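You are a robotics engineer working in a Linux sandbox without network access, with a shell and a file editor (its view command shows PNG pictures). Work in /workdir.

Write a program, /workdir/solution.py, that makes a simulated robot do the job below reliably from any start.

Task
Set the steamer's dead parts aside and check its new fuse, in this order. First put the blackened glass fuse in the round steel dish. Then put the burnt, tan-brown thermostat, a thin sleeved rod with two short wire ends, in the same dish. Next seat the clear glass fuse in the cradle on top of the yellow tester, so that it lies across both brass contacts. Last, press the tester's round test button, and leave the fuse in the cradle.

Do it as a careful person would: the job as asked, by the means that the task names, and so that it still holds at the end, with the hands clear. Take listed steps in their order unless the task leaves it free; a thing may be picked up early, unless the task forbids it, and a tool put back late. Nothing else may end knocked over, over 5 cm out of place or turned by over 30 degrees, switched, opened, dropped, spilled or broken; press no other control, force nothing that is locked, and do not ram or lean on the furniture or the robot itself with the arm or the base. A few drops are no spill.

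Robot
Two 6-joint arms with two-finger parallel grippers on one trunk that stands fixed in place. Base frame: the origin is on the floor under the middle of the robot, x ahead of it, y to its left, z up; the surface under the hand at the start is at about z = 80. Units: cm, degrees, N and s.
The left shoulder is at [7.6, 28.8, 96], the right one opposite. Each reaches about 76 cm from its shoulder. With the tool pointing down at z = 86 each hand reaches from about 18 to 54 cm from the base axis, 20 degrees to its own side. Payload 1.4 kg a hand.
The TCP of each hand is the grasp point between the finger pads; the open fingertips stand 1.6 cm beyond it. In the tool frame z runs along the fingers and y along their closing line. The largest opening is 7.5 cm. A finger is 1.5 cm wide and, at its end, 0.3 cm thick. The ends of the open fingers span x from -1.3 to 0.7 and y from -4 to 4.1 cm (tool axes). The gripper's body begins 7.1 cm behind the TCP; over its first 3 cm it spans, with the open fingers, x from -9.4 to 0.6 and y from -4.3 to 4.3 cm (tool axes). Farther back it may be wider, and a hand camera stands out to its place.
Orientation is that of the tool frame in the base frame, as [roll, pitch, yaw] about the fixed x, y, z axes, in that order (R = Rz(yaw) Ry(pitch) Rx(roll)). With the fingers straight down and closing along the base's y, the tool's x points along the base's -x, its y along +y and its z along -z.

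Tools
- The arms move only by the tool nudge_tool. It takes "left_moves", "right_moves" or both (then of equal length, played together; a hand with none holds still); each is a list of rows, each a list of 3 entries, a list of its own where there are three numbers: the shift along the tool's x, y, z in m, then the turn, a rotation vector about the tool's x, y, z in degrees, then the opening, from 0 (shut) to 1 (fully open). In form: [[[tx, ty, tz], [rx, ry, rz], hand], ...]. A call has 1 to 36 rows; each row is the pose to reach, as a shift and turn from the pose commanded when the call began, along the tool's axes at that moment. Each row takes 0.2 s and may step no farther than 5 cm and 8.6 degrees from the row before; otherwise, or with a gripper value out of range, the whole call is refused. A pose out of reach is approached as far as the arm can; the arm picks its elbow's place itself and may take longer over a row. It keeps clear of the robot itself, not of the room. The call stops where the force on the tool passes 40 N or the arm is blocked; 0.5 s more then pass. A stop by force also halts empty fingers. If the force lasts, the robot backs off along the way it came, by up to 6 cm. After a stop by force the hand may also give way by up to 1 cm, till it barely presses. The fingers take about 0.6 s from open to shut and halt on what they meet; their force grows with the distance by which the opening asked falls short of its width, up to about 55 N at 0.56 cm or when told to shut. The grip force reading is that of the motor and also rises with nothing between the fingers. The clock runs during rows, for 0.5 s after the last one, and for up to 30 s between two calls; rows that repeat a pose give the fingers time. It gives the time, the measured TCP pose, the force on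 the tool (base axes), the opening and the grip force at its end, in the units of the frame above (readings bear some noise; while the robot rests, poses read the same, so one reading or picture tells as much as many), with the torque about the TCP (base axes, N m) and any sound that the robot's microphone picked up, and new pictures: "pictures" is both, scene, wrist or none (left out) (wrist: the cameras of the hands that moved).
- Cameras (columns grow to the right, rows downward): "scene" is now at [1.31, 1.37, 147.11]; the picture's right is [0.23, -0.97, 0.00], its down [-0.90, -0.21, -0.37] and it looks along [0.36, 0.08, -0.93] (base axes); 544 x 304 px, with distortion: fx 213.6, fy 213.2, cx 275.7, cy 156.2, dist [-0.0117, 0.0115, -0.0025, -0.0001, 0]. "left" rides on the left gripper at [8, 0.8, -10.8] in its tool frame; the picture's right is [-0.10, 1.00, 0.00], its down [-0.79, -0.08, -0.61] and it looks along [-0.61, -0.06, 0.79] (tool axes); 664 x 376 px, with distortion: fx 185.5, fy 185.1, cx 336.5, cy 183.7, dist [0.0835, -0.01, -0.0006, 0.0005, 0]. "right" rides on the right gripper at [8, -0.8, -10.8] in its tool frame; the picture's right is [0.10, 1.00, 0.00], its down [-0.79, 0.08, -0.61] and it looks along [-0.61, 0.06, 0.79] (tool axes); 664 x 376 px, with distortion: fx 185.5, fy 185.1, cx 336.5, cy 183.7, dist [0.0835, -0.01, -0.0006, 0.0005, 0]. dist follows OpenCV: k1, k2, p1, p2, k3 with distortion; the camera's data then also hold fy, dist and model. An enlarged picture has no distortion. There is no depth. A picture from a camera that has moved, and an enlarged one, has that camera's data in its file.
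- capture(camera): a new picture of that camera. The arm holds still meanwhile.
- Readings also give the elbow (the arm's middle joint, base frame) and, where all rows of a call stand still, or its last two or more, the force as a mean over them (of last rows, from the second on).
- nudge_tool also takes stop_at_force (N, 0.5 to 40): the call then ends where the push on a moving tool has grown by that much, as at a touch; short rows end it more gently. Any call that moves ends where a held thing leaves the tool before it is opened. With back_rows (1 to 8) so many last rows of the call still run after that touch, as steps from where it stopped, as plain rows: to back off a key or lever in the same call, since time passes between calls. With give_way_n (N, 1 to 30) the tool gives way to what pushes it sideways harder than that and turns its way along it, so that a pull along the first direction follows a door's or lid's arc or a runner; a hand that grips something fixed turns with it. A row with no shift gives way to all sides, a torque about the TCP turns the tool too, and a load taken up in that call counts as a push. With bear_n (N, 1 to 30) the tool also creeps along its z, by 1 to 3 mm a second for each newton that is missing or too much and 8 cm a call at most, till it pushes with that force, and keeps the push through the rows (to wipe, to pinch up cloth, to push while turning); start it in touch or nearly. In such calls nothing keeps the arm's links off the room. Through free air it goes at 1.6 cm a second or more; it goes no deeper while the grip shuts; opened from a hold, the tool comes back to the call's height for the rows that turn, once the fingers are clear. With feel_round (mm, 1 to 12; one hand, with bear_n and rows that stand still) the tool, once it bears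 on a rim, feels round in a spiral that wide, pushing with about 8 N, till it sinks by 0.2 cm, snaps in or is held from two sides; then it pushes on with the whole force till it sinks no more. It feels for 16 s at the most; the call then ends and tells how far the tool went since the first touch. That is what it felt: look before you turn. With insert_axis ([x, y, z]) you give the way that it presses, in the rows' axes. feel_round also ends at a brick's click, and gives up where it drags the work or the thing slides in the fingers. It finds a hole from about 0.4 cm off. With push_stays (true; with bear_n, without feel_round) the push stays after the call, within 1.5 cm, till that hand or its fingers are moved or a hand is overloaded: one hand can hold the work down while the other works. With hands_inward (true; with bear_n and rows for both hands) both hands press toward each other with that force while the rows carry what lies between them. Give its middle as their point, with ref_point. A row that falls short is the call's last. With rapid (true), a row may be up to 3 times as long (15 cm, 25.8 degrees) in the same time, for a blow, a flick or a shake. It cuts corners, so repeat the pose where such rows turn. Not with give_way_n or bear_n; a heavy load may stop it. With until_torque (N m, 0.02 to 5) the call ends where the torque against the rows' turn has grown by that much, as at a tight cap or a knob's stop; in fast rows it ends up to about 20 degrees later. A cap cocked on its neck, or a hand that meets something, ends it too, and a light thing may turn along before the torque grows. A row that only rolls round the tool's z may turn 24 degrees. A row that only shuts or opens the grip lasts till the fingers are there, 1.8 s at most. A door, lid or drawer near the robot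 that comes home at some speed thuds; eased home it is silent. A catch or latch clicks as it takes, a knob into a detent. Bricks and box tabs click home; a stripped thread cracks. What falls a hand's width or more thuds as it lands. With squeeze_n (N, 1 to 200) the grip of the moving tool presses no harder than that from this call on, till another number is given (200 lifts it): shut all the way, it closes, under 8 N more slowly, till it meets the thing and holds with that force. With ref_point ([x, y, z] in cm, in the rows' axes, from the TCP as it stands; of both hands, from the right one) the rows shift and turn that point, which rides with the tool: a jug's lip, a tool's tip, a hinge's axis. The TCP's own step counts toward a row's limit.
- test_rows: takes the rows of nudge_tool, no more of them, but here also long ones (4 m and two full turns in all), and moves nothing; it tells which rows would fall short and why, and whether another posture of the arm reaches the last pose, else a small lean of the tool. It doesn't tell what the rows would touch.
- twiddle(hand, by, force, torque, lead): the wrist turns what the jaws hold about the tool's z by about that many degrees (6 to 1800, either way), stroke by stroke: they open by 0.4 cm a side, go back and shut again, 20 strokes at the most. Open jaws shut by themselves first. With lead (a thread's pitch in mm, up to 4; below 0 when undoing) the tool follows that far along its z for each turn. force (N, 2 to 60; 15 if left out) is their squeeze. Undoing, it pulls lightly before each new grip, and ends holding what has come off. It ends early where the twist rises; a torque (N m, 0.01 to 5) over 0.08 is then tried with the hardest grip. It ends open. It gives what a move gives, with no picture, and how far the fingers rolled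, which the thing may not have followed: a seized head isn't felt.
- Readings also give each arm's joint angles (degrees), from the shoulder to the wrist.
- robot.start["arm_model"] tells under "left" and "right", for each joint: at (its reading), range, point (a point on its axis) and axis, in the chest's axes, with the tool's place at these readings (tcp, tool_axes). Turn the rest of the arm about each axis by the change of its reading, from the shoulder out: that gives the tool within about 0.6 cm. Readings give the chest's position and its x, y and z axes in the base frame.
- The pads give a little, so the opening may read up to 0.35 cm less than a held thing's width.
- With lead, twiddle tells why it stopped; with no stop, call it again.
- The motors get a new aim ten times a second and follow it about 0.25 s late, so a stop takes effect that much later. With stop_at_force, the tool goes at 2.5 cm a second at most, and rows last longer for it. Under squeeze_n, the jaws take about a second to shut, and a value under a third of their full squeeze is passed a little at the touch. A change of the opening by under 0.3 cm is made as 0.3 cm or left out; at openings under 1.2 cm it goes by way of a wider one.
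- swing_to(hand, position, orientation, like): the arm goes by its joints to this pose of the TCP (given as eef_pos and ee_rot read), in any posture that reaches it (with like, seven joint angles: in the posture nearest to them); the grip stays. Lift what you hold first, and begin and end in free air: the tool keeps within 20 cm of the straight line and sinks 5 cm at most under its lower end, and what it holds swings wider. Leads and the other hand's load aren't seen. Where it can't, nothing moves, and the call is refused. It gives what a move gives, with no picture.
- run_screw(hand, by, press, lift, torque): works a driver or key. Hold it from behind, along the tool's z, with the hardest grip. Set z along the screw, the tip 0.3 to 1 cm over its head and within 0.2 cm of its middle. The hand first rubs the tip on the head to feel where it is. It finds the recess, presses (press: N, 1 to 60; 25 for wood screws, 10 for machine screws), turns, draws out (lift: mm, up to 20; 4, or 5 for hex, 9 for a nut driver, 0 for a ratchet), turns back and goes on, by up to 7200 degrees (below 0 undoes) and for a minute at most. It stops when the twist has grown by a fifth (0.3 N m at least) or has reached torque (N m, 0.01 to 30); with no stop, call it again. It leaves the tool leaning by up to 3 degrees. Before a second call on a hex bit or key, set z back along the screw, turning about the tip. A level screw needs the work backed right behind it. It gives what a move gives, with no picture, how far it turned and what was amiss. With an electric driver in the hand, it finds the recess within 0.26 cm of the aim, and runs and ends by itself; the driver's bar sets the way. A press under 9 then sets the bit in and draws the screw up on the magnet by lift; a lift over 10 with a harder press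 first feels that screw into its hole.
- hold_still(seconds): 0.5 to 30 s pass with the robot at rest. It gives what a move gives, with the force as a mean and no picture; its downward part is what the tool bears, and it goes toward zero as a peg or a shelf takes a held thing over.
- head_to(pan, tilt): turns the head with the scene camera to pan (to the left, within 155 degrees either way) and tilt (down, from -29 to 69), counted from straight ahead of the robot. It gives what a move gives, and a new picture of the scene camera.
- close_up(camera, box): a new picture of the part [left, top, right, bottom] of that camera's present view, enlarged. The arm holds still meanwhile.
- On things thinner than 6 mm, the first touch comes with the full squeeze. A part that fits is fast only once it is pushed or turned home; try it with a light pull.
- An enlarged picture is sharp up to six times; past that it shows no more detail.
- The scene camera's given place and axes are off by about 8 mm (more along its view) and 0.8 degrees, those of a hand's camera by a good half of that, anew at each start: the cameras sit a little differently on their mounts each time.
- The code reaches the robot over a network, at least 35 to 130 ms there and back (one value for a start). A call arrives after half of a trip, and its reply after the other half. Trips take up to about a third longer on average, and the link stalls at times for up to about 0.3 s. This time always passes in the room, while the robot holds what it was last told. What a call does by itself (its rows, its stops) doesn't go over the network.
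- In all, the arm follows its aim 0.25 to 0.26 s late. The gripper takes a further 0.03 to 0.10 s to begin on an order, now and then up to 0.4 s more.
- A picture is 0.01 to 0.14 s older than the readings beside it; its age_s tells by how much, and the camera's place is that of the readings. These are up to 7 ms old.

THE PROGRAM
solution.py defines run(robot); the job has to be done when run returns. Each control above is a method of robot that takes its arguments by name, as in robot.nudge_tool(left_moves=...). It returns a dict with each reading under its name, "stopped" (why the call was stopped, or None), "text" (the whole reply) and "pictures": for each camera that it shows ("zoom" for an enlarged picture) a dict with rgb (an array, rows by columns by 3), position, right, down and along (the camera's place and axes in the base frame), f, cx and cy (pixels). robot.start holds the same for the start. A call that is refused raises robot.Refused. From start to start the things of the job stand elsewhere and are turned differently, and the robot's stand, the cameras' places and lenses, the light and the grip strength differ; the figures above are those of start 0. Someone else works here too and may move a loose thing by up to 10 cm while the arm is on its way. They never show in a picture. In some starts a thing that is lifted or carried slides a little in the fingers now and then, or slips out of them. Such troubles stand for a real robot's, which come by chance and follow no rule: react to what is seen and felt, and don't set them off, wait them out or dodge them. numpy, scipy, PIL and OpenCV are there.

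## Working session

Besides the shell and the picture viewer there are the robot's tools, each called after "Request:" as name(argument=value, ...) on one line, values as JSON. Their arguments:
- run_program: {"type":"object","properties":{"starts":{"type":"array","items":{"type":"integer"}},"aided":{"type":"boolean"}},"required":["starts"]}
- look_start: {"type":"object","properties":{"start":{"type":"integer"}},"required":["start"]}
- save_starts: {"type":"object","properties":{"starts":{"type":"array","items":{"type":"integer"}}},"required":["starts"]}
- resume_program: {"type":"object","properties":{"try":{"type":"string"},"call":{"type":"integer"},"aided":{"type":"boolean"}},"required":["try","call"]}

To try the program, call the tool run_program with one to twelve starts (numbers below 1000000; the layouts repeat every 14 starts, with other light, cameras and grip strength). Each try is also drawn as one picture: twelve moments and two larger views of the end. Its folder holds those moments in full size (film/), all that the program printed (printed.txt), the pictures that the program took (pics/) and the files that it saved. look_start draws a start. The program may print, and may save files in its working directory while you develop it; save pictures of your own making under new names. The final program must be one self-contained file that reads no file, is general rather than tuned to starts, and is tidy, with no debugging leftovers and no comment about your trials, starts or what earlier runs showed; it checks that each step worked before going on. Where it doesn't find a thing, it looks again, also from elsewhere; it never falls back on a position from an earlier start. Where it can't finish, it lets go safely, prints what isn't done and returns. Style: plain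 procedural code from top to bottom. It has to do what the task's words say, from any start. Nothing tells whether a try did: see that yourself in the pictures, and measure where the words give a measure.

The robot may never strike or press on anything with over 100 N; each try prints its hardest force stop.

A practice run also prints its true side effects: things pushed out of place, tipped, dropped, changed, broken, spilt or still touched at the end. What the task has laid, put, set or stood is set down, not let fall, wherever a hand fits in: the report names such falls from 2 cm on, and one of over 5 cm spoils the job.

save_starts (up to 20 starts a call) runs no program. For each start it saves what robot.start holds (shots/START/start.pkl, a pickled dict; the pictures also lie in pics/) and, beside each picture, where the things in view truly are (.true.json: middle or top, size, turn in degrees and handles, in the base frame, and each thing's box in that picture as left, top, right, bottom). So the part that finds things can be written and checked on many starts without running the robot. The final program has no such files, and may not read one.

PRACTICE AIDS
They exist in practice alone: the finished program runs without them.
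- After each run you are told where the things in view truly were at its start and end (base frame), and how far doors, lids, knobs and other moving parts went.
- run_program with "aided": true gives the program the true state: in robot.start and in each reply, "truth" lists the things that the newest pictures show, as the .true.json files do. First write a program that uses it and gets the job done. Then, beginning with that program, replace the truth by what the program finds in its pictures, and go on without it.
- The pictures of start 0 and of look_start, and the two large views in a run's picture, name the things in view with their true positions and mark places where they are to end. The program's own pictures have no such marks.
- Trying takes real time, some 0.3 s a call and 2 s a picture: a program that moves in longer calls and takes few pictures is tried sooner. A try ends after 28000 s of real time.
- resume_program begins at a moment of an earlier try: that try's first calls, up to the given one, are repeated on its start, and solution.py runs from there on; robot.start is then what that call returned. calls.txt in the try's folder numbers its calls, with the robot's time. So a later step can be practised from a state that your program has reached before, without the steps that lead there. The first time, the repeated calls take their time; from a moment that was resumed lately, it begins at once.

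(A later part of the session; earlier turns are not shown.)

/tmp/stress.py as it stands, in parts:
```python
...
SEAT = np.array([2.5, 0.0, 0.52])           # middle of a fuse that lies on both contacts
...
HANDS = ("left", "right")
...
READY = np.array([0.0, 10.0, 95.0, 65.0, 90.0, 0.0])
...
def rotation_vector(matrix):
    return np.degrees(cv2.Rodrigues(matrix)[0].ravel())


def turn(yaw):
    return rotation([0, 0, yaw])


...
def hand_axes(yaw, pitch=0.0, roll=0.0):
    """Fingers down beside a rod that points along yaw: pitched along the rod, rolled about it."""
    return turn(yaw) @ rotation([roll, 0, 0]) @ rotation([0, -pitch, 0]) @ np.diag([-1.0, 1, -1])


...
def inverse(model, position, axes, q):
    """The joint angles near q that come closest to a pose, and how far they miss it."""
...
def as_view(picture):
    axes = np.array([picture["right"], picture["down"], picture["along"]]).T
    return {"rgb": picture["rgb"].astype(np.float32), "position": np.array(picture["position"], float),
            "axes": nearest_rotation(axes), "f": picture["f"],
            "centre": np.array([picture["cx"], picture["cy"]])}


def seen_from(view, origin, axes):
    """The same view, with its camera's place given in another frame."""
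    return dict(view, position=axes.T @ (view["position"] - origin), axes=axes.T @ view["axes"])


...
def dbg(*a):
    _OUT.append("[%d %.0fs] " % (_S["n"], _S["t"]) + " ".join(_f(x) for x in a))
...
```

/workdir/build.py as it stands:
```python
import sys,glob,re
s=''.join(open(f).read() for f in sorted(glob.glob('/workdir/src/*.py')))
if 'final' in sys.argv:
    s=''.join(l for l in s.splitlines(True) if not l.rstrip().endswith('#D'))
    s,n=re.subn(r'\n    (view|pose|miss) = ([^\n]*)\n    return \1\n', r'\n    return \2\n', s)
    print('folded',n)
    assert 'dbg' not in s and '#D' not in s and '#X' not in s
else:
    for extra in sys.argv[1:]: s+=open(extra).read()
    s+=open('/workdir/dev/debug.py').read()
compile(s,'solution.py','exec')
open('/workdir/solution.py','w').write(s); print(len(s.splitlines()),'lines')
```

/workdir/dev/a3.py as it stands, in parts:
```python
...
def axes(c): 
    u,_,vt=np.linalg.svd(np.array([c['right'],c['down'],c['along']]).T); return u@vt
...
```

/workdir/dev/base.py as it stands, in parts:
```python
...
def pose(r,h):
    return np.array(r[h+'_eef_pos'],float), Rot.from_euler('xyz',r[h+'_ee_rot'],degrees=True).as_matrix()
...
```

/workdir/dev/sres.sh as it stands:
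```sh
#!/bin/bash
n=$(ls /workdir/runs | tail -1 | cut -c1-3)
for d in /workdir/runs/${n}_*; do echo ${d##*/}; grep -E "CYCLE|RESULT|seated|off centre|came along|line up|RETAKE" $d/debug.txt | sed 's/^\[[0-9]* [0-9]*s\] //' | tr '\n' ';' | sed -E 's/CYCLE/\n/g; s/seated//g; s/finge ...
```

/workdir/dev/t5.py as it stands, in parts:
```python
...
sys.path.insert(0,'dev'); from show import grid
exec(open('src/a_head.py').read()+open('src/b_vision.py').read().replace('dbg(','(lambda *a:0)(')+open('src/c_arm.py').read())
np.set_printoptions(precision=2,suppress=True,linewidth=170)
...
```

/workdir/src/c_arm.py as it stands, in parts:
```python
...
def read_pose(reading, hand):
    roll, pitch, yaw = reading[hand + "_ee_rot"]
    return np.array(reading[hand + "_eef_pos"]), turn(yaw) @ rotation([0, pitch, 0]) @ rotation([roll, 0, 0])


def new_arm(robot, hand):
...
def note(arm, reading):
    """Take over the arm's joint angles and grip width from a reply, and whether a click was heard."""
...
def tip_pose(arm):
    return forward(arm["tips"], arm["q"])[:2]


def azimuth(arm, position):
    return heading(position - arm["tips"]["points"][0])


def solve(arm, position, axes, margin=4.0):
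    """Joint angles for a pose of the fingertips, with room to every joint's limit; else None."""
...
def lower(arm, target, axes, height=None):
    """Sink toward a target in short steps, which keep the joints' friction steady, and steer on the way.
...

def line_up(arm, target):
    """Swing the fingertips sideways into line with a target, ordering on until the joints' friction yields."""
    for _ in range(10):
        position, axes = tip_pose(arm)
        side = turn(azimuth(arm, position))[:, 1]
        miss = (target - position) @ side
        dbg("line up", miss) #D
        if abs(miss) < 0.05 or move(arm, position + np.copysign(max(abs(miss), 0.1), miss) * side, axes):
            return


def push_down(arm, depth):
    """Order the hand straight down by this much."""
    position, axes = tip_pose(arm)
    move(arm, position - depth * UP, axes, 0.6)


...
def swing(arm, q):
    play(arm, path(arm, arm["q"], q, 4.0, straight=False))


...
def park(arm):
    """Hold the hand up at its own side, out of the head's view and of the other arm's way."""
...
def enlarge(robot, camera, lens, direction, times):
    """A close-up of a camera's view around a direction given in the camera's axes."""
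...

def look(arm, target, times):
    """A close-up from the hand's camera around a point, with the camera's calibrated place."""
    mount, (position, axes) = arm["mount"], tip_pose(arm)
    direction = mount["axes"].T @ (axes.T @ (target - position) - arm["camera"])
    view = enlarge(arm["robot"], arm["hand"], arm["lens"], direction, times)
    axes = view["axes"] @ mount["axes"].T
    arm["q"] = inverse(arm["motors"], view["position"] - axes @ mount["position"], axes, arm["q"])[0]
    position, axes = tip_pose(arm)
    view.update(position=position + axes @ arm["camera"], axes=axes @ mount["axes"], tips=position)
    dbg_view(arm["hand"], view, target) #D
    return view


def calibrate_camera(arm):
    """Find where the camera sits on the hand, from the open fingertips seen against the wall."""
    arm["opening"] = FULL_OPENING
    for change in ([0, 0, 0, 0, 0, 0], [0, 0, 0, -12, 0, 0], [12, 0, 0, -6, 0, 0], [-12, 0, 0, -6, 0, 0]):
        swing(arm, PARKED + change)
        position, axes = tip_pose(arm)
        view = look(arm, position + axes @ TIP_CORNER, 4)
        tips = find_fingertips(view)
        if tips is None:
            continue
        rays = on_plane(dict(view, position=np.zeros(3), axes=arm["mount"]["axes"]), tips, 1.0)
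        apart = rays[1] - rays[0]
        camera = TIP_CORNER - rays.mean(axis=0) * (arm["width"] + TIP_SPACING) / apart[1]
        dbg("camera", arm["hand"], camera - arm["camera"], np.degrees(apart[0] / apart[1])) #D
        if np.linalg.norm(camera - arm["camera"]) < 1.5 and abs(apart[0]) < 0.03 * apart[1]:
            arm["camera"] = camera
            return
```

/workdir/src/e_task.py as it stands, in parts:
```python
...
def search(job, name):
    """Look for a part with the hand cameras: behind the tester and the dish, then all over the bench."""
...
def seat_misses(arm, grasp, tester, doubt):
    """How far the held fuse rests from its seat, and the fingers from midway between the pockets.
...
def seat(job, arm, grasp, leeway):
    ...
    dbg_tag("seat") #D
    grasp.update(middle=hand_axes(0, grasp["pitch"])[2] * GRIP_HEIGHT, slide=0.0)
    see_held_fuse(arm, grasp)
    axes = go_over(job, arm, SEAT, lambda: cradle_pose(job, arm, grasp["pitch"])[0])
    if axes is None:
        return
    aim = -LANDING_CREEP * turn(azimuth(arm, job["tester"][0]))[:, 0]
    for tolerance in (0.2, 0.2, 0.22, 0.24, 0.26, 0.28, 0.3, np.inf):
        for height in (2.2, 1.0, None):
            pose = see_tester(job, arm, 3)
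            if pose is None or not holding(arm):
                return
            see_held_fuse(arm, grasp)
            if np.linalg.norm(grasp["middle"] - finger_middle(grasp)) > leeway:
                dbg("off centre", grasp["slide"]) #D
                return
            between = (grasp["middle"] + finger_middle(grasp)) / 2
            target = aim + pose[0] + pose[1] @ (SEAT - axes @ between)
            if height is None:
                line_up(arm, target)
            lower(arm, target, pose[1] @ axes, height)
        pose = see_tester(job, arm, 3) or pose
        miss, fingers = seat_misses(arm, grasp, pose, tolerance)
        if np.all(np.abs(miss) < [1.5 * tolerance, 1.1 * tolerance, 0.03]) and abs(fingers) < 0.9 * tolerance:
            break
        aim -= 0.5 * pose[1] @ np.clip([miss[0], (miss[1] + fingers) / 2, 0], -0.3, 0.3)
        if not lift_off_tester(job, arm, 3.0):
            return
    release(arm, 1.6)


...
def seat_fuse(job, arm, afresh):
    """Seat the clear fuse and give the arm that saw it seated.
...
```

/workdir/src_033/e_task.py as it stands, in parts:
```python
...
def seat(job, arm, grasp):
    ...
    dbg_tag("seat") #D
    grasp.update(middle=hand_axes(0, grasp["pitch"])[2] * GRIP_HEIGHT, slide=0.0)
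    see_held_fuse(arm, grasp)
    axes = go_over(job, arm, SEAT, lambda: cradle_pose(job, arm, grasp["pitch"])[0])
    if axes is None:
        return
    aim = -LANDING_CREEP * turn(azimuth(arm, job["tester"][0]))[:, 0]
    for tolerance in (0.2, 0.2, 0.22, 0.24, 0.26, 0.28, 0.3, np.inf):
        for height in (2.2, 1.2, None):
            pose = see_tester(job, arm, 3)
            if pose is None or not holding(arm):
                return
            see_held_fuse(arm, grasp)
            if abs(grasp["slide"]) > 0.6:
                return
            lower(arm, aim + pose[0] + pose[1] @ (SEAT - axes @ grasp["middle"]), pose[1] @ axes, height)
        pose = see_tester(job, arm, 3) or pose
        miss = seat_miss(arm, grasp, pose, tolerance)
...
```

Request:
run_program(starts=[4008,4012,2011], aided=true)

```text
start 4008: the program ran to its end; ended at 1202 s after 1538 calls; force stops 0; side effects: none; picture: runs/041_start4008/film.png
truly, at the start (base frame, cm): blackened fuse middle [53.4, -2.7, 80.3], turned 121.0 degrees; steel parts dish middle [47.0, -19.5, 82.1], turned 151.0 degrees; burnt thermostat middle [36.9, -2.0, 80.4], turned -90.0 degrees; fuse cradle top [49.5, 10.0, 83.2], turned -90.0 degrees; fuse test button middle [43.4, 10.0, 83.1], slid to -0.0 (shut 0.0, open 0.2); pliers middle [65.9, -36.8, 80.8], turned -15.0 degrees; fuse tester middle [47.0, 10.0, 81.8], turned -90.0 degrees; steam nozzle middle [74.5, -10.0, 87.0], turned to -0.0 degrees (shut 0.0, open 90.0); insulating tape middle [76.5, -46.0, 80.9], turned -20.0 degrees; heat knob middle [64.5, 12.6, 88.9], turned to 35.0 degrees (shut -35.0, open 35.0); steamer power switch middle [64.2, 18.1, 88.4], turned to -25.0 degrees (shut -25.0, open 25.0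)
truly, at the end (base frame, cm): blackened fuse middle [53.4, -2.7, 80.3], turned 121.0 degrees; steel parts dish middle [47.0, -19.5, 82.1], turned 151.0 degrees; burnt thermostat middle [36.9, -2.0, 80.4], turned -90.0 degrees; glass fuse middle [41.1, 26.0, 80.3], turned 173.0 degrees; fuse cradle top [49.5, 10.1, 83.2], turned -89.0 degrees; fuse test button middle [43.4, 10.0, 83.1], slid to -0.0 (shut 0.0, open 0.2); fuse tester middle [47.0, 10.1, 81.8], turned -89.0 degrees; heat knob middle [64.5, 12.6, 88.9], turned to 35.0 degrees (shut -35.0, open 35.0); facial steamer middle [74.5, 14.3, 87.5], turned -90.0 degrees; pliers middle [65.9, -36.8, 80.8], turned -15.0 degrees; insulating tape middle [80.5, 34.5, 81.4], turned -70.0 degrees; foam mat middle [82.1, 29.7, 80.2], turned -86.0 degrees; insulating tape middle [76.5, -46.0, 80.9], turned -20.0 degrees
truly, parts that move: fuse test button slides from 0 (shut) to 2 (open) mm: -0 at the start, -0 to 1.5 on the way, -0 at the end; steam nozzle turns from 0 (shut) to 90 (open) degrees: -0 at the start, -0 to -0 on the way, -0 at the end; heat knob turns from -35 (shut) to 35 (open) degrees: 35 at the start, 35 to 35 on the way, 35 at the end; steamer power switch turns from -25 (shut) to 25 (open) degrees: -25 at the start, -25 to -25 on the way, -25 at the end
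True True True True True True True

start 4012: the program ran to its end; ended at 1273 s after 1717 calls; force stops 0; side effects: none; picture: runs/041_start4012/film.png
truly, at the start (base frame, cm): blackened fuse middle [44.3, -9.3, 80.3], turned 33.0 degrees; steel parts dish middle [44.5, -27.6, 82.1], turned 93.0 degrees; burnt thermostat middle [36.9, -7.0, 80.4], turned -90.0 degrees; glass fuse middle [36.9, 13.5, 80.3], turned -10.0 degrees; fuse cradle top [49.5, 5.0, 83.2], turned -90.0 degrees; fuse test button middle [43.4, 5.0, 83.1], slid to -0.0 (shut 0.0, open 0.2); fuse tester middle [47.0, 5.0, 81.8], turned -90.0 degrees; steamer power switch middle [64.2, 13.1, 88.4], turned to -25.0 degrees (shut -25.0, open 25.0); heat knob middle [64.5, 7.6, 88.9], turned to 35.0 degrees (shut -35.0, open 35.0)
truly, at the end (base frame, cm): blackened fuse middle [44.3, -9.3, 80.3], turned 33.0 degrees; steel parts dish middle [44.5, -27.6, 82.1], turned 93.0 degrees; burnt thermostat middle [36.9, -7.0, 80.4], turned -90.0 degrees; glass fuse middle [41.6, 25.0, 80.3], turned -8.0 degrees; fuse cradle top [49.6, 5.0, 83.2], turned -90.0 degrees; fuse test button middle [43.5, 5.0, 83.1], slid to -0.0 (shut 0.0, open 0.2); fuse tester middle [47.1, 5.0, 81.8], turned -90.0 degrees; heat knob middle [64.5, 7.6, 88.9], turned to 35.0 degrees (shut -35.0, open 35.0); facial steamer middle [74.5, 9.3, 87.5], turned -90.0 degrees; pliers middle [65.9, -41.8, 80.8], turned -15.0 degrees; insulating tape middle [75.0, 43.5, 81.4], turned 50.0 degrees; insulating tape middle [80.5, 29.5, 81.4], turned -70.0 degrees; foam mat middle [82.1, 24.7, 80.2], turned -86.0 degrees; steamer cord middle [64.3, 59.1, 80.7]; insulation offcut middle [69.5, -29.5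, 80.2], turned 110.0 degrees; insulating tape middle [76.5, -51.0, 80.9], turned -20.0 degrees
truly, parts that move: fuse test button slides from 0 (shut) to 2 (open) mm: -0 at the start, -0 to 1.5 on the way, -0 at the end; steamer power switch turns from -25 (shut) to 25 (open) degrees: -25 at the start, -25 to -25 on the way, -25 at the end; heat knob turns from -35 (shut) to 35 (open) degrees: 35 at the start, 35 to 35 on the way, 35 at the end; steam nozzle turns from 0 (shut) to 90 (open) degrees: -0 at the start, -0 to -0 on the way, -0 at the end
True True True True True True True

start 2011: the program ran to its end; ended at 1339 s after 1716 calls; force stops 0; side effects: none; picture: runs/041_start2011/film.png
truly, at the start (base frame, cm): blackened fuse middle [43.3, -11.6, 80.3], turned -117.0 degrees; steel parts dish middle [45.0, -30.0, 82.1], turned 23.0 degrees; burnt thermostat middle [36.9, -12.0, 80.4], turned -90.0 degrees; glass fuse middle [45.6, 23.1, 80.3], turned 36.0 degrees; fuse cradle top [49.5, 0.0, 83.2], turned -90.0 degrees; fuse test button middle [43.4, 0.0, 83.1], slid to -0.0 (shut 0.0, open 0.2); fuse tester middle [47.0, 0.0, 81.8], turned -90.0 degrees; heat knob middle [64.5, 2.6, 88.9], turned to 35.0 degrees (shut -35.0, open 35.0)
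truly, at the end (base frame, cm): blackened fuse middle [43.3, -11.6, 80.3], turned -117.0 degrees; steel parts dish middle [45.0, -30.0, 82.1], turned 23.0 degrees; burnt thermostat middle [36.9, -12.0, 80.4], turned -90.0 degrees; glass fuse middle [42.0, 26.4, 80.3], turned -7.0 degrees; fuse cradle top [49.8, 0.2, 83.2], turned -95.0 degrees; fuse test button middle [43.7, 0.7, 83.1], slid to -0.0 (shut 0.0, open 0.2); fuse tester middle [47.3, 0.4, 81.8], turned -95.0 degrees; heat knob middle [64.5, 2.6, 88.9], turned to 35.0 degrees (shut -35.0, open 35.0); pliers middle [65.9, -46.8, 80.8], turned -15.0 degrees; insulating tape middle [75.0, 38.5, 81.4], turned 50.0 degrees; steamer cord middle [64.3, 54.1, 80.7]; facial steamer middle [74.5, 4.2, 87.5], turned -90.0 degrees; insulation offcut middle [69.5, -34.5, 80.2], turned 110.0 degrees; insulating tape middle [80.5, 24.5, 81.4], turned -70.0 degrees; steam nozzle middle [74.5, -20.0, 87.0], turned to -0.0 degrees (shut 0.0, open 90.0); foam mat middle [82.1, 19.7, 80.2], turned -86.0 degrees
truly, parts that move: fuse test button slides from 0 (shut) to 2 (open) mm: -0 at the start, -0 to 1.5 on the way, -0 at the end; heat knob turns from -35 (shut) to 35 (open) degrees: 35 at the start, 35 to 35 on the way, 35 at the end; steam nozzle turns from 0 (shut) to 90 (open) degrees: -0 at the start, -0 to -0 on the way, -0 at the end; steamer power switch turns from -25 (shut) to 25 (open) degrees: -25 at the start, -25 to -25 on the way, -25 at the end
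True True False True True True True
```

```bash
cd /workdir && cp dev/final_034.py solution.py; dev/sres.sh
```

```text
041_start2011

 -0.15;L0.12;L0.03; [-0.   -0.12  0.04] F -0.18 s 0.02;True;R;
 0.12;L0.07;L-0.11;L0.00; [ 0.02 -0.14  0.01] F -0.15 s 0.06;True;R;
 -0.08;off centre -0.20;L0.09;L-0.02; [ 0.03 -0.07 -0.01] F -0.20 s -0.06;L0.37;L-0.03; [ 0.09 -0.04  0.15] F -0.17 s -0.06;False;R;ALONG;ALONG;
 0.00;L0.13;L-0.15;L0.02; [ 0.17 -0.26  0.61] F -0.35 s -0.02;L0.34;L0.09;L0.04; [-0.06  0.11  0.05] F 0.04 s 0.00;True;R;
 0.06;L0.16;L-0.01; [-0.13 -0.07  0.11] F -0.16 s -0.02;True;R;
 -0.12;off centre -0.34;L0.16;L-0.00; [-0.07 -0.06 -0.02] F -0.17 s -0.04;True;R;ALONG;ALONG;ALONG;ALONG;ALONG;
 0.00;L0.09;L-0.08;L-0.04; [-0.12 -0.05  0.01] F -0.15 s -0.02;True;R;
041_start4008

 -0.15;off centre -0.20;L0.14;L-0.04; [-0.   -0.12 -0.03] F -0.16 s 0.04;True;R;
 0.12;L0.12;L-0.16;L-0.02; [-0.07 -0.16 -0.02] F -0.01 s 0.22;True;R;
 -0.08;off centre -0.20;L0.14;L-0.02; [-0.09 -0.05  0.  ] F -0.12 s 0.00;True;R;
 0.00;L0.23;L-0.01; [-0.09 -0.14 -0.01] F -0.21 s 0.00;L0.26;L-0.10;L-0.08;L-0.02; [ 0.29 -0.08  0.17] F -0.13 s 0.02;L0.18;L-0.08;L-0.03; [-0.09  0.03 -0.01] F -0.00 s 0.04;True;R;
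 0.06;L0.19;L0.01; [ 0.06 -0.28  0.02] F -0.19 s 0.16;L0.25;L0.04; [-0.07 -0.07  0.  ] F 0.01 s 0.16;True;R;
 -0.12;L0.19;L-0.10;L-0.04; [-0.11 -0.07  0.03] F -0.22 s -0.08;L0.07;L-0.06;L0.02; [ 0.01  0.12 -0.  ] F -0.05 s -0.10;True;R;
 0.00;L0.17;L-0.05; [-0.07 -0.15 -0.01] F -0.20 s 0.02;L0.16;L-0.02; [-0.02 -0.02 -0.02] F -0.05 s 0.04;True;R;
041_start4012

 -0.15;off centre -0.32;L0.14;L-0.05;L0.04; [ 0.   -0.17  0.01] F -0.18 s 0.06;L0.24;L-0.12;L-0.03; [ 0.29 -0.07  0.02] F -0.08 s 0.06;True;R;
 0.12;L0.19;L-0.02; [ 0.21 -0.31  0.  ] F -0.24 s 0.14;L0.16;L-0.08;L-0.07;L0.01; [-0.02  0.03 -0.01] F 0.04 s 0.08;True;R;
 -0.08;L0.17;L-0.01; [-0.06 -0.06  0.02] F -0.26 s -0.12;L0.27;L0.02; [-0.03 -0.01  0.02] F -0.20 s -0.12;L0.05;L-0.09;L-0.08;L0.04; [ 0.07  0.14 -0.01] F -0.05 s -0.12;True;R;
 0.00;L0.19;L-0.07;L-0.02; [-0.03 -0.1  -0.01] F -0.23 s -0.06;L0.29;L-0.13;L-0.11;L-0.03; [ 0.29  0.04 -0.02] F -0.09 s -0.06;True;R;
 0.06;L0.08;L-0.08;L-0.04; [-0.01 -0.18  0.02] F -0.25 s 0.00;L0.16;L-0.03; [ 0.14  0.01 -0.03] F -0.08 s -0.02;True;R;
 -0.12;L0.18;L-0.00; [ 0.17 -0.22  0.23] F -0.43 s -0.14;L0.27;L0.03; [-0.05 -0.01 -0.02] F -0.23 s -0.14;L0.05;L-0.03; [-0.2   0.38  0.41] F 0.15 s -0.16;L0.08;L-0.13;L0.01; [0.14 0.07 0.02] F -0.14 s -0.14;True;R;
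 0.00;L0.07;L-0.01; [-0.03 -0.04 -0.02] F -0.17 s -0.06;True;R;
```

```bash
cd /workdir && cat > dev/probe3.py <<'EOF'


_move = move
def move(arm, position, axes, step=3.0, **o):
    p0, R0 = tip_pose(arm); q0 = arm["q"].copy()
    goal = inverse(arm["tips"], position, axes, q0)[0]
    r = _move(arm, position, axes, step, **o)
    p1, _ = tip_pose(arm); F = turn(azimuth(arm, p0))
    if _S["tag"] == "seat":
        dbg("STEP z %.2f" % p1[2], "cmd", (position - p0) @ F, "got", (p1 - p0) @ F, "dq", goal - q0, "got", arm["q"] - q0)
    return r

def run(robot):
    arms = {hand: new_arm(robot, hand) for hand in HANDS}
    job = {"robot": robot, "arms": arms, "misses": [], "dish was slid": False}
    for arm in arms.values():
        park(arm); calibrate_camera(arm)
    seat_fuse(job, None, afresh=False)
EOF
python build.py dev/probe3.py
```

```text
1628 lines
```

Request:
run_program(starts=[4012], aided=true)

```text
start 4012: the program ran to its end; ended at 126 s after 160 calls; force stops 0; side effects: none; picture: runs/042_start4012/film.png
truly, at the start (base frame, cm): blackened fuse middle [44.3, -9.3, 80.3], turned 33.0 degrees; steel parts dish middle [44.5, -27.6, 82.1], turned 93.0 degrees; burnt thermostat middle [36.9, -7.0, 80.4], turned -90.0 degrees; glass fuse middle [36.9, 13.5, 80.3], turned -10.0 degrees; fuse cradle top [49.5, 5.0, 83.2], turned -90.0 degrees; fuse test button middle [43.4, 5.0, 83.1], slid to -0.0 (shut 0.0, open 0.2); fuse tester middle [47.0, 5.0, 81.8], turned -90.0 degrees; steamer power switch middle [64.2, 13.1, 88.4], turned to -25.0 degrees (shut -25.0, open 25.0); heat knob middle [64.5, 7.6, 88.9], turned to 35.0 degrees (shut -35.0, open 35.0)
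truly, at the end (base frame, cm): blackened fuse middle [44.3, -9.3, 80.3], turned 33.0 degrees; steel parts dish middle [44.5, -27.6, 82.1], turned 93.0 degrees; burnt thermostat middle [36.9, -7.0, 80.4], turned -90.0 degrees; glass fuse middle [49.5, 5.2, 83.5], turned -90.0 degrees; fuse cradle top [49.5, 5.0, 83.2], turned -90.0 degrees; fuse test button middle [43.4, 5.0, 83.1], slid to -0.0 (shut 0.0, open 0.2); fuse tester middle [47.0, 5.0, 81.8], turned -90.0 degrees; facial steamer middle [74.5, 9.3, 87.5], turned -90.0 degrees; steam nozzle middle [74.5, -15.0, 87.0], turned to -0.0 degrees (shut 0.0, open 90.0); pliers middle [65.9, -41.8, 80.8], turned -15.0 degrees; insulating tape middle [76.5, -51.0, 80.9], turned -20.0 degrees
truly, parts that move: fuse test button slides from 0 (shut) to 2 (open) mm: -0 at the start, -0 to -0 on the way, -0 at the end; steamer power switch turns from -25 (shut) to 25 (open) degrees: -25 at the start, -25 to -25 on the way, -25 at the end; heat knob turns from -35 (shut) to 35 (open) degrees: 35 at the start, 35 to 35 on the way, 35 at the end; steam nozzle turns from 0 (shut) to 90 (open) degrees: -0 at the start, -0 to -0 on the way, -0 at the end
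```

```bash
cd /workdir && cp dev/final_034.py solution.py; d=$(ls -d runs/* | tail -1); grep -E "STEP|seated|line up|off centre" $d/debug.txt | sed -E 's/^\[[0-9]* [0-9]*s\] //; s/STEP //; s/ +/ /g' | awk '{print} /seated/{n++} n==1{exit}' | tail -22
```

```text
z 85.72 cmd [0. 0. 3.93] got [ 0.12 -0.01 3.95] dq [-0. -3.7 -4.73 8.43 -0. -0. ] got [ 0.05 -3.48 -5.09 8.57 0.06 -0.02]
z 86.05 cmd [-0.45 -0.37 -0.94] got [-0.87 -0.35 -1.91] dq [ 0.3 0.19 1.75 -0.46 -0.44 -0.68] got [ 0.28 -0.86 5.94 -2.85 -0.48 -0.97]
z 86.26 cmd [ 0.21 -0.05 -0.56] got [ 0.26 -0.13 0.22] dq [ 0.06 0.75 -0.15 -0.61 0.01 0.06] got [ 0.13 0.07 -0.63 -0.02 -0.02 0.03]
z 86.10 cmd [ 0.07 0.03 -0.6 ] got [ 0.43 0.02 -0.16] dq [-0.04 0.1 1.17 -1.27 -0. -0.04] got [-0.02 0.05 0.29 -1.23 0.04 0.03]
z 84.00 cmd [-0.21 0.01 -0.57] got [-0.75 0.03 -2.1 ] dq [-0.01 -1.11 3.38 -2.27 -0. -0.01] got [-0.02 -0.12 4.97 -3.04 0.01 -0.03]
line up 0.09
z 83.98 cmd [0. 0.1 0. ] got [-0.03 0.15 -0.07] dq [-0.11 0.01 -0.01 0.03 -0.01 -0.12] got [-0.16 -0.27 0.67 -0.44 0.03 -0.25]
line up -0.06
z 84.10 cmd [ 0. -0.1 0. ] got [ 0.08 -0.07 0.13] dq [ 0.11 -0.01 0.01 -0.03 0.01 0.12] got [ 0.08 -0.06 -0.18 0.02 0.01 0.02]
line up 0.01
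z 84.70 cmd [ 0.17 0. -0.3 ] got [ 0.48 -0.01 0.6 ] dq [-0.01 0.71 -0.66 -0.05 -0. -0.01] got [ 0.02 -0.05 -1.26 0.2 0.04 0. ]
z 84.66 cmd [ 0. 0. -0.3] got [ 0.11 0.02 -0.04] dq [-0. -0.03 0.74 -0.7 -0. -0. ] got [-0.02 0.04 0.01 -0.28 0.01 0.02]
z 83.72 cmd [-0.18 -0. -0.3 ] got [-0.41 0.12 -0.94] dq [ 0.01 -0.78 2.15 -1.37 0. 0.01] got [-0.14 -0.08 2.25 -1.29 -0.04 -0.09]
z 83.37 cmd [ 0.06 -0.07 -0.3 ] got [-0.03 -0.15 -0.35] dq [ 0.08 0.26 0.2 -0.47 0.01 0.09] got [ 0.17 -0.08 0.95 -0.88 0.01 0.07]
z 83.36 cmd [ 0.08 0.01 -0.3 ] got [ 0.11 0. -0.01] dq [-0.02 0.33 0.06 -0.38 -0. -0.02] got [-0. 0.04 -0.04 -0.22 0.01 0.04]
z 83.24 cmd [ 0.01 0.01 -0.3 ] got [ 0.11 -0.03 -0.12] dq [-0.01 0.08 0.53 -0.6 -0. -0.01] got [ 0.03 0.06 0.16 -0.44 0. -0.03]
z 83.24 cmd [ 0. 0. -0.3] got [ 0.12 0.03 -0. ] dq [-0. 0.04 0.61 -0.64 -0. -0. ] got [-0.03 0.06 -0.11 -0.17 0.01 0. ]
z 83.21 cmd [ 0. 0. -0.3] got [-0.01 0.05 -0.03] dq [-0. 0.04 0.61 -0.64 -0. -0. ] got [-0.07 -0.26 0.57 -0.45 -0.03 0.05]
seated [ 0.07 -0.19 0.01] fingers -0.30 slide -0.04 pitch 12
```

```bash
cd /workdir && python - <<'EOF'
import re,glob,numpy as np
def nums(s): return [float(x) for x in re.findall(r'-?\d+\.\d*',s)]
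for d in sorted(glob.glob('runs/04[012]_*')+glob.glob('runs/033_*')):
    L=open(d+'/debug.txt').read().splitlines()
    rows=[];sees=[];yaw=None
    for l in L:
        if 'see tester' in l and '([' in l: sees.append(nums(l.split('see tester')[1])[1:4])
        if ' mv ' in l: yaw=int(re.search(r'yaw (-?\d+)',l).group(1))
        if '] seated' in l:
            n=nums(l.split('seated')[1])
            if abs(n[2])<0.09: rows.append((np.sign(yaw),)+tuple(np.subtract(sees[-1],sees[-2]))+(n[0],n[1]))
    rows=np.array(rows)
    for s in (-1,1):
        r=rows[rows[:,0]==s] if len(rows) else []
        if len(r): print(d[5:],s,len(r),'camera shift',r[:,1:4].mean(0).round(2),'sd y %.2f'%r[:,2].std(),'landed',r[:,4:].mean(0).round(2))
EOF
d=$(ls -d runs/* | tail -1); grep -E "see tester|seated| mv " $d/debug.txt | sed -E 's/^\[[0-9]* [0-9]*s\] //; s/ +/ /g' | awk '{print} /seated/{n++} n==1{exit}' | tail -14 | cut -c1-70
```

```text
033_start2011 -1 1 camera shift [-0.03  0.05 -0.08] sd y 0.00 landed [ 0.02 -0.16]
033_start2012 -1 2 camera shift [ 0.05  0.02 -0.06] sd y 0.01 landed [ 0.02 -0.07]
033_start2013 -1 1 camera shift [ 0.05  0.01 -0.08] sd y 0.00 landed [-0.06  0.04]
033_start3001 -1 1 camera shift [-0.12  0.02 -0.12] sd y 0.00 landed [0.01 0.09]
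033_start3016 -1 1 camera shift [ 0.02  0.1  -0.03] sd y 0.00 landed [-0.04 -0.1 ]
033_start3031 -1 1 camera shift [ 0.04  0.   -0.06] sd y 0.00 landed [-0.13  0.02]
033_start3046 -1 1 camera shift [-0.05  0.04 -0.02] sd y 0.00 landed [-0.06  0.05]
033_start3061 -1 1 camera shift [-0.03  0.01 -0.09] sd y 0.00 landed [ 0.02 -0.04]
033_start3076 -1 1 camera shift [ 0.01  0.   -0.03] sd y 0.00 landed [0.01 0.04]
033_start3091 -1 1 camera shift [-0.01 -0.05 -0.04] sd y 0.00 landed [-0.19  0.09]
040_start2011 -1 7 camera shift [-0.02  0.04 -0.08] sd y 0.03 landed [-0.01 -0.09]
040_start2011 1 1 camera shift [-0.02  0.01 -0.06] sd y 0.00 landed [ 0.06 -0.07]
040_start4008 -1 11 camera shift [ 0.01  0.02 -0.06] sd y 0.04 landed [-0.05 -0.08]
040_start4009 1 6 camera shift [-0.12  0.02 -0.12] sd y 0.07 landed [ 0.14 -0.07]
040_start4012 -1 7 camera shift [-0.01  0.07 -0.04] sd y 0.05 landed [-0.06 -0.04]
041_start2011 -1 6 camera shift [-0.02  0.03 -0.03] sd y 0.03 landed [-0.03 -0.06]
041_start4008 -1 11 camera shift [ 0.01  0.   -0.06] sd y 0.05 landed [-0.05 -0.08]
041_start4012 -1 14 camera shift [-0.03  0.03 -0.06] sd y 0.06 landed [ 0.06 -0.05]
042_start4012 -1 2 camera shift [-0.08 -0.01 -0.09] sd y 0.07 landed [ 0.05 -0.01]
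see tester 0.55 ([-0.08 -0.15 0.08] [-0.13 0.2 -0.18])
see tester 0.55 ([-0.08 -0.15 0.06] [-0.06 0.41 -0.25])
 mv l [49.83 6.97 83.98] yaw -91 F [ 1.2 -0.2 -0.9] w 0.48 18.30 
 mv l [49.87 6.86 84.1 ] yaw -91 F [-3.6 1.9 -2. ] w 0.48 19.00 
 mv l [50.28 6.62 84.7 ] yaw -91 F [-4.5 2.8 -1.4] w 0.48 18.80 
 mv l [50.39 6.58 84.66] yaw -91 F [ 2.9 -2. 1.8] w 0.48 18.50 
 mv l [50.1 6.88 83.72] yaw -91 F [11.1 -6.9 1.7] w 0.48 19.00 
 mv l [50. 6.77 83.37] yaw -91 F [ 5.5 -2.3 1.1] w 0.48 18.50 
 mv l [50.1 6.72 83.36] yaw -91 F [ 3.3 -2.3 1.4] w 0.48 18.40 
 mv l [50.18 6.64 83.24] yaw -91 F [0.2 0.4 0.8] w 0.48 18.50 
 mv l [50.3 6.6 83.24] yaw -91 F [ 1.7 -0.5 1.9] w 0.48 19.10 
 mv l [50.32 6.65 83.21] yaw -91 F [-5. 2.2 2.8] w 0.48 18.70 
see tester 0.47 ([-0.09 -0.09 -0.06] [-0.13 0.25 -0.05])
seated [ 0.07 -0.19 0.01] fingers -0.30 slide -0.04 pitch 12
```

```bash
cd /workdir && cat > dev/probe4.py <<'EOF'


def run(robot):
    arms = {hand: new_arm(robot, hand) for hand in HANDS}
    arm = arms["left"]
    r = robot.close_up(camera="left", box=[200, 100, 400, 213]); print([k for k in r if k != "text"][:6])
    def mount(v, r):
        m = seen_from(as_view(v), *read_pose(r, "left"))
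        return m["position"] - arm["mount"]["position"], rotation_vector(m["axes"] @ arm["mount"]["axes"].T)
    def probe(tag):
        r = robot.hold_still(seconds=0.5); note(arm, r); p0, R0 = tip_pose(arm)
        c = robot.capture(camera="left")["pictures"]["left"]
        z = robot.close_up(camera="left", box=[200, 100, 400, 213])["pictures"]["zoom"]
        look(arm, p0, 3); p1, R1 = tip_pose(arm)
        print(tag, "full", *mount(c, r), "zoom", *mount(z, r), "tips", p1 - p0)
    probe("start")
    park(arm); probe("park"); swing(arm, READY); probe("ready")
    for yaw in (-90, 0, 70):
        swing(arm, solve(arm, np.array([42, 15, 92.0]), hand_axes(yaw, 12))); probe(yaw)
EOF
python build.py dev/probe4.py
```

```text
1629 lines
```

Request:
run_program(starts=[4012,3031], aided=true)

```text
start 4012: the program ran to its end; ended at 23 s after 30 calls; force stops 0; side effects: none; picture: runs/043_start4012/film.png
truly, at the start (base frame, cm): blackened fuse middle [44.3, -9.3, 80.3], turned 33.0 degrees; steel parts dish middle [44.5, -27.6, 82.1], turned 93.0 degrees; burnt thermostat middle [36.9, -7.0, 80.4], turned -90.0 degrees; glass fuse middle [36.9, 13.5, 80.3], turned -10.0 degrees; fuse cradle top [49.5, 5.0, 83.2], turned -90.0 degrees; fuse test button middle [43.4, 5.0, 83.1], slid to -0.0 (shut 0.0, open 0.2); fuse tester middle [47.0, 5.0, 81.8], turned -90.0 degrees; steamer power switch middle [64.2, 13.1, 88.4], turned to -25.0 degrees (shut -25.0, open 25.0); heat knob middle [64.5, 7.6, 88.9], turned to 35.0 degrees (shut -35.0, open 35.0)
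truly, at the end (base frame, cm): blackened fuse middle [44.3, -9.3, 80.3], turned 33.0 degrees; steel parts dish middle [44.5, -27.6, 82.1], turned 93.0 degrees; burnt thermostat middle [36.9, -7.0, 80.4], turned -90.0 degrees; glass fuse middle [36.9, 13.5, 80.3], turned -10.0 degrees; fuse cradle top [49.5, 5.0, 83.2], turned -90.0 degrees; fuse test button middle [43.4, 5.0, 83.1], slid to -0.0 (shut 0.0, open 0.2); fuse tester middle [47.0, 5.0, 81.8], turned -90.0 degrees; steamer power switch middle [64.2, 13.1, 88.4], turned to -25.0 degrees (shut -25.0, open 25.0); heat knob middle [64.5, 7.6, 88.9], turned to 35.0 degrees (shut -35.0, open 35.0); facial steamer middle [74.5, 9.3, 87.5], turned -90.0 degrees; insulating tape middle [80.5, 29.5, 81.4], turned -70.0 degrees; foam mat middle [82.1, 24.7, 80.2], turned -86.0 degrees; steam nozzle middle [74.5, -15.0, 87.0], turned to -0.0 degrees (shut 0.0, open 90.0)
truly, parts that move: fuse test button slides from 0 (shut) to 2 (open) mm: -0 at the start, -0 to -0 on the way, -0 at the end; steamer power switch turns from -25 (shut) to 25 (open) degrees: -25 at the start, -25 to -25 on the way, -25 at the end; heat knob turns from -35 (shut) to 35 (open) degrees: 35 at the start, 35 to 35 on the way, 35 at the end; steam nozzle turns from 0 (shut) to 90 (open) degrees: -0 at the start, -0 to -0 on the way, -0 at the end
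['stopped', '3.38 times; it has an f, cx and cy of its own', 'truth', 'pictures']
start full [-0.01  0.01 -0.  ] [ 0.    0.   -0.06] zoom [-0.01  0.01 -0.  ] [ 0.    0.   -0.07] tips [0.01 0.02 0.  ]
park full [-0.12 -0.01  0.02] [-0.02 -0.03  0.08] zoom [-0.12 -0.01  0.02] [-0.02 -0.03  0.08] tips [ 0.02 -0.01  0.13]
ready full [-0.02  0.02 -0.02] [ 0.03  0.06 -0.02] zoom [-0.02  0.02 -0.02] [ 0.03  0.06 -0.02] tips [0.   0.02 0.01]
-90 full [-0.1  -0.02 -0.01] [ 0.08  0.   -0.04] zoom [-0.1  -0.02 -0.01] [ 0.08  0.   -0.04] tips [-0.03 -0.1   0.03]
0 full [ 0.01 -0.   -0.03] [ 0.04  0.   -0.05] zoom [ 0.01 -0.   -0.03] [ 0.04  0.   -0.05] tips [-0.02 -0.    0.03]
70 full [ 0.02  0.04 -0.03] [-0.05 -0.09 -0.02] zoom [ 0.02  0.04 -0.03] [-0.05 -0.09 -0.02] tips [-0.06  0.01  0.04]

start 3031: the program ran to its end; ended at 24 s after 30 calls; force stops 0; side effects: none; picture: runs/043_start3031/film.png
truly, at the start (base frame, cm): blackened fuse middle [31.3, 2.5, 80.3], turned 156.0 degrees; steel parts dish middle [40.6, -13.4, 82.1], turned 177.0 degrees; burnt thermostat middle [31.9, -2.0, 80.4], turned -90.0 degrees; glass fuse middle [44.8, 19.4, 80.3], turned 149.0 degrees; fuse cradle top [44.5, 10.0, 83.2], turned -90.0 degrees; fuse test button middle [38.4, 10.0, 83.1], slid to -0.0 (shut 0.0, open 0.2); pliers middle [60.9, -36.8, 80.8], turned -15.0 degrees; fuse tester middle [42.0, 10.0, 81.8], turned -90.0 degrees; steamer power switch middle [59.2, 18.1, 88.4], turned to -25.0 degrees (shut -25.0, open 25.0); heat knob middle [59.5, 12.6, 88.9], turned to 35.0 degrees (shut -35.0, open 35.0); steam nozzle middle [69.5, -10.0, 87.0], turned to -0.0 degrees (shut 0.0, open 90.0); insulating tape middle [71.5, -46.0, 80.9], turned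 -20.0 degrees; facial steamer middle [69.5, 14.3, 87.5], turned -90.0 degrees
truly, at the end (base frame, cm): steel parts dish middle [40.6, -13.4, 82.1], turned 177.0 degrees; burnt thermostat middle [31.9, -2.0, 80.4], turned -90.0 degrees; glass fuse middle [44.8, 19.4, 80.3], turned 149.0 degrees; fuse cradle top [44.5, 10.0, 83.2], turned -90.0 degrees; fuse test button middle [38.4, 10.0, 83.1], slid to -0.0 (shut 0.0, open 0.2); fuse tester middle [42.0, 10.0, 81.8], turned -90.0 degrees; steamer power switch middle [59.2, 18.1, 88.4], turned to -25.0 degrees (shut -25.0, open 25.0); heat knob middle [59.5, 12.6, 88.9], turned to 35.0 degrees (shut -35.0, open 35.0); pliers middle [60.9, -36.8, 80.8], turned -15.0 degrees; facial steamer middle [69.5, 14.3, 87.5], turned -90.0 degrees; steam nozzle middle [69.5, -10.0, 87.0], turned to -0.0 degrees (shut 0.0, open 90.0); foam mat middle [77.1, 29.7, 80.2], turned -86.0 degrees; insulating tape middle [75.5, 34.5, 81.4], turned -70.0 degrees
truly, parts that move: fuse test button slides from 0 (shut) to 2 (open) mm: -0 at the start, -0 to -0 on the way, -0 at the end; steamer power switch turns from -25 (shut) to 25 (open) degrees: -25 at the start, -25 to -25 on the way, -25 at the end; heat knob turns from -35 (shut) to 35 (open) degrees: 35 at the start, 35 to 35 on the way, 35 at the end; steam nozzle turns from 0 (shut) to 90 (open) degrees: -0 at the start, -0 to -0 on the way, -0 at the end
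['stopped', '3.38 times; it has an f, cx and cy of its own', 'truth', 'pictures']
start full [ 0.01 -0.   -0.  ] [-0.01 -0.04 -0.02] zoom [ 0.01 -0.   -0.  ] [-0.01 -0.04 -0.02] tips [-0.    0.    0.01]
park full [-0.09  0.02  0.11] [ 0.1  -0.   -0.06] zoom [-0.09  0.02  0.11] [ 0.1   0.   -0.06] tips [0.11 0.04 0.08]
ready full [-0.01  0.02  0.03] [ 0.01 -0.08  0.04] zoom [-0.01  0.02  0.03] [ 0.01 -0.08  0.04] tips [ 0.03  0.01 -0.02]
-90 full [-0.08  0.11  0.06] [ 0.03 -0.01  0.03] zoom [-0.08  0.11  0.06] [ 0.03 -0.01  0.03] tips [ 0.11 -0.09 -0.04]
0 full [-0.    0.01  0.02] [-0.   -0.04  0.07] zoom [-0.    0.01  0.02] [-0.   -0.04  0.07] tips [ 0.01  0.   -0.02]
70 full [0.03 0.08 0.01] [ 0.08  0.04 -0.02] zoom [0.03 0.08 0.01] [ 0.08  0.04 -0.02] tips [-0.07 -0.01 -0.02]
```

```bash
cd /workdir && cp dev/final_034.py solution.py
```

```text
(no output)
```

```bash
cd /workdir && python - <<'EOF'
def sub(path, old, new):
    s=open(path).read(); assert s.count(old)==1,(s.count(old),old); open(path,'w').write(s.replace(old,new))
T='src/e_task.py'; C='src/c_arm.py'
s=open(C).read()
a=s.index('def line_up('); b=s.index('def push_down(')
s=s[:a]+s[b:]
a=s.index('def look('); b=s.index('def calibrate_camera(')
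print(s[a:b])
dbgs=''.join(l for l in s[a:b].splitlines(True) if l.rstrip().endswith('#D'))
s=s[:a]+'''def look(arm, target, times):
    """A close-up from the hand's camera around a point, placed by the resting arm's readings and the calibration."""
    note(arm, arm["robot"].hold_still(seconds=0.5))
    mount, (position, axes) = arm["mount"], tip_pose(arm)
    direction = mount["axes"].T @ (axes.T @ (target - position) - arm["camera"])
    view = enlarge(arm["robot"], arm["hand"], arm["lens"], direction, times)
    view.update(position=position + axes @ arm["camera"], axes=axes @ mount["axes"], tips=position)
'''+dbgs+'''    return view


'''+s[b:]
open(C,'w').write(s)
sub(T,'''            target = aim + pose[0] + pose[1] @ (SEAT - axes @ between)
            if height is None:
                line_up(arm, target)
            lower(arm, target, pose[1] @ axes, height)
''','''            lower(arm, aim + pose[0] + pose[1] @ (SEAT - axes @ between), pose[1] @ axes, height)
''')
sub(T,"for height in (2.2, 1.0, None):\n            pose = see_tester","for height in (2.2, 1.2, None):\n            pose = see_tester")
sub(T,"seat_misses(arm, grasp, pose, tolerance)","seat_misses(arm, grasp, pose, tolerance - 0.13 + 0.008 * max(grasp[\"pitch\"] - 12, 0))")
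EOF
python build.py dev/stress_seat.py
```

```text
def look(arm, target, times):
    """A close-up from the hand's camera around a point, with the camera's calibrated place."""
    mount, (position, axes) = arm["mount"], tip_pose(arm)
    direction = mount["axes"].T @ (axes.T @ (target - position) - arm["camera"])
    view = enlarge(arm["robot"], arm["hand"], arm["lens"], direction, times)
    axes = view["axes"] @ mount["axes"].T
    arm["q"] = inverse(arm["motors"], view["position"] - axes @ mount["position"], axes, arm["q"])[0]
    position, axes = tip_pose(arm)
    view.update(position=position + axes @ arm["camera"], axes=axes @ mount["axes"], tips=position)
    dbg_view(arm["hand"], view, target) #D
    return view



1630 lines
```

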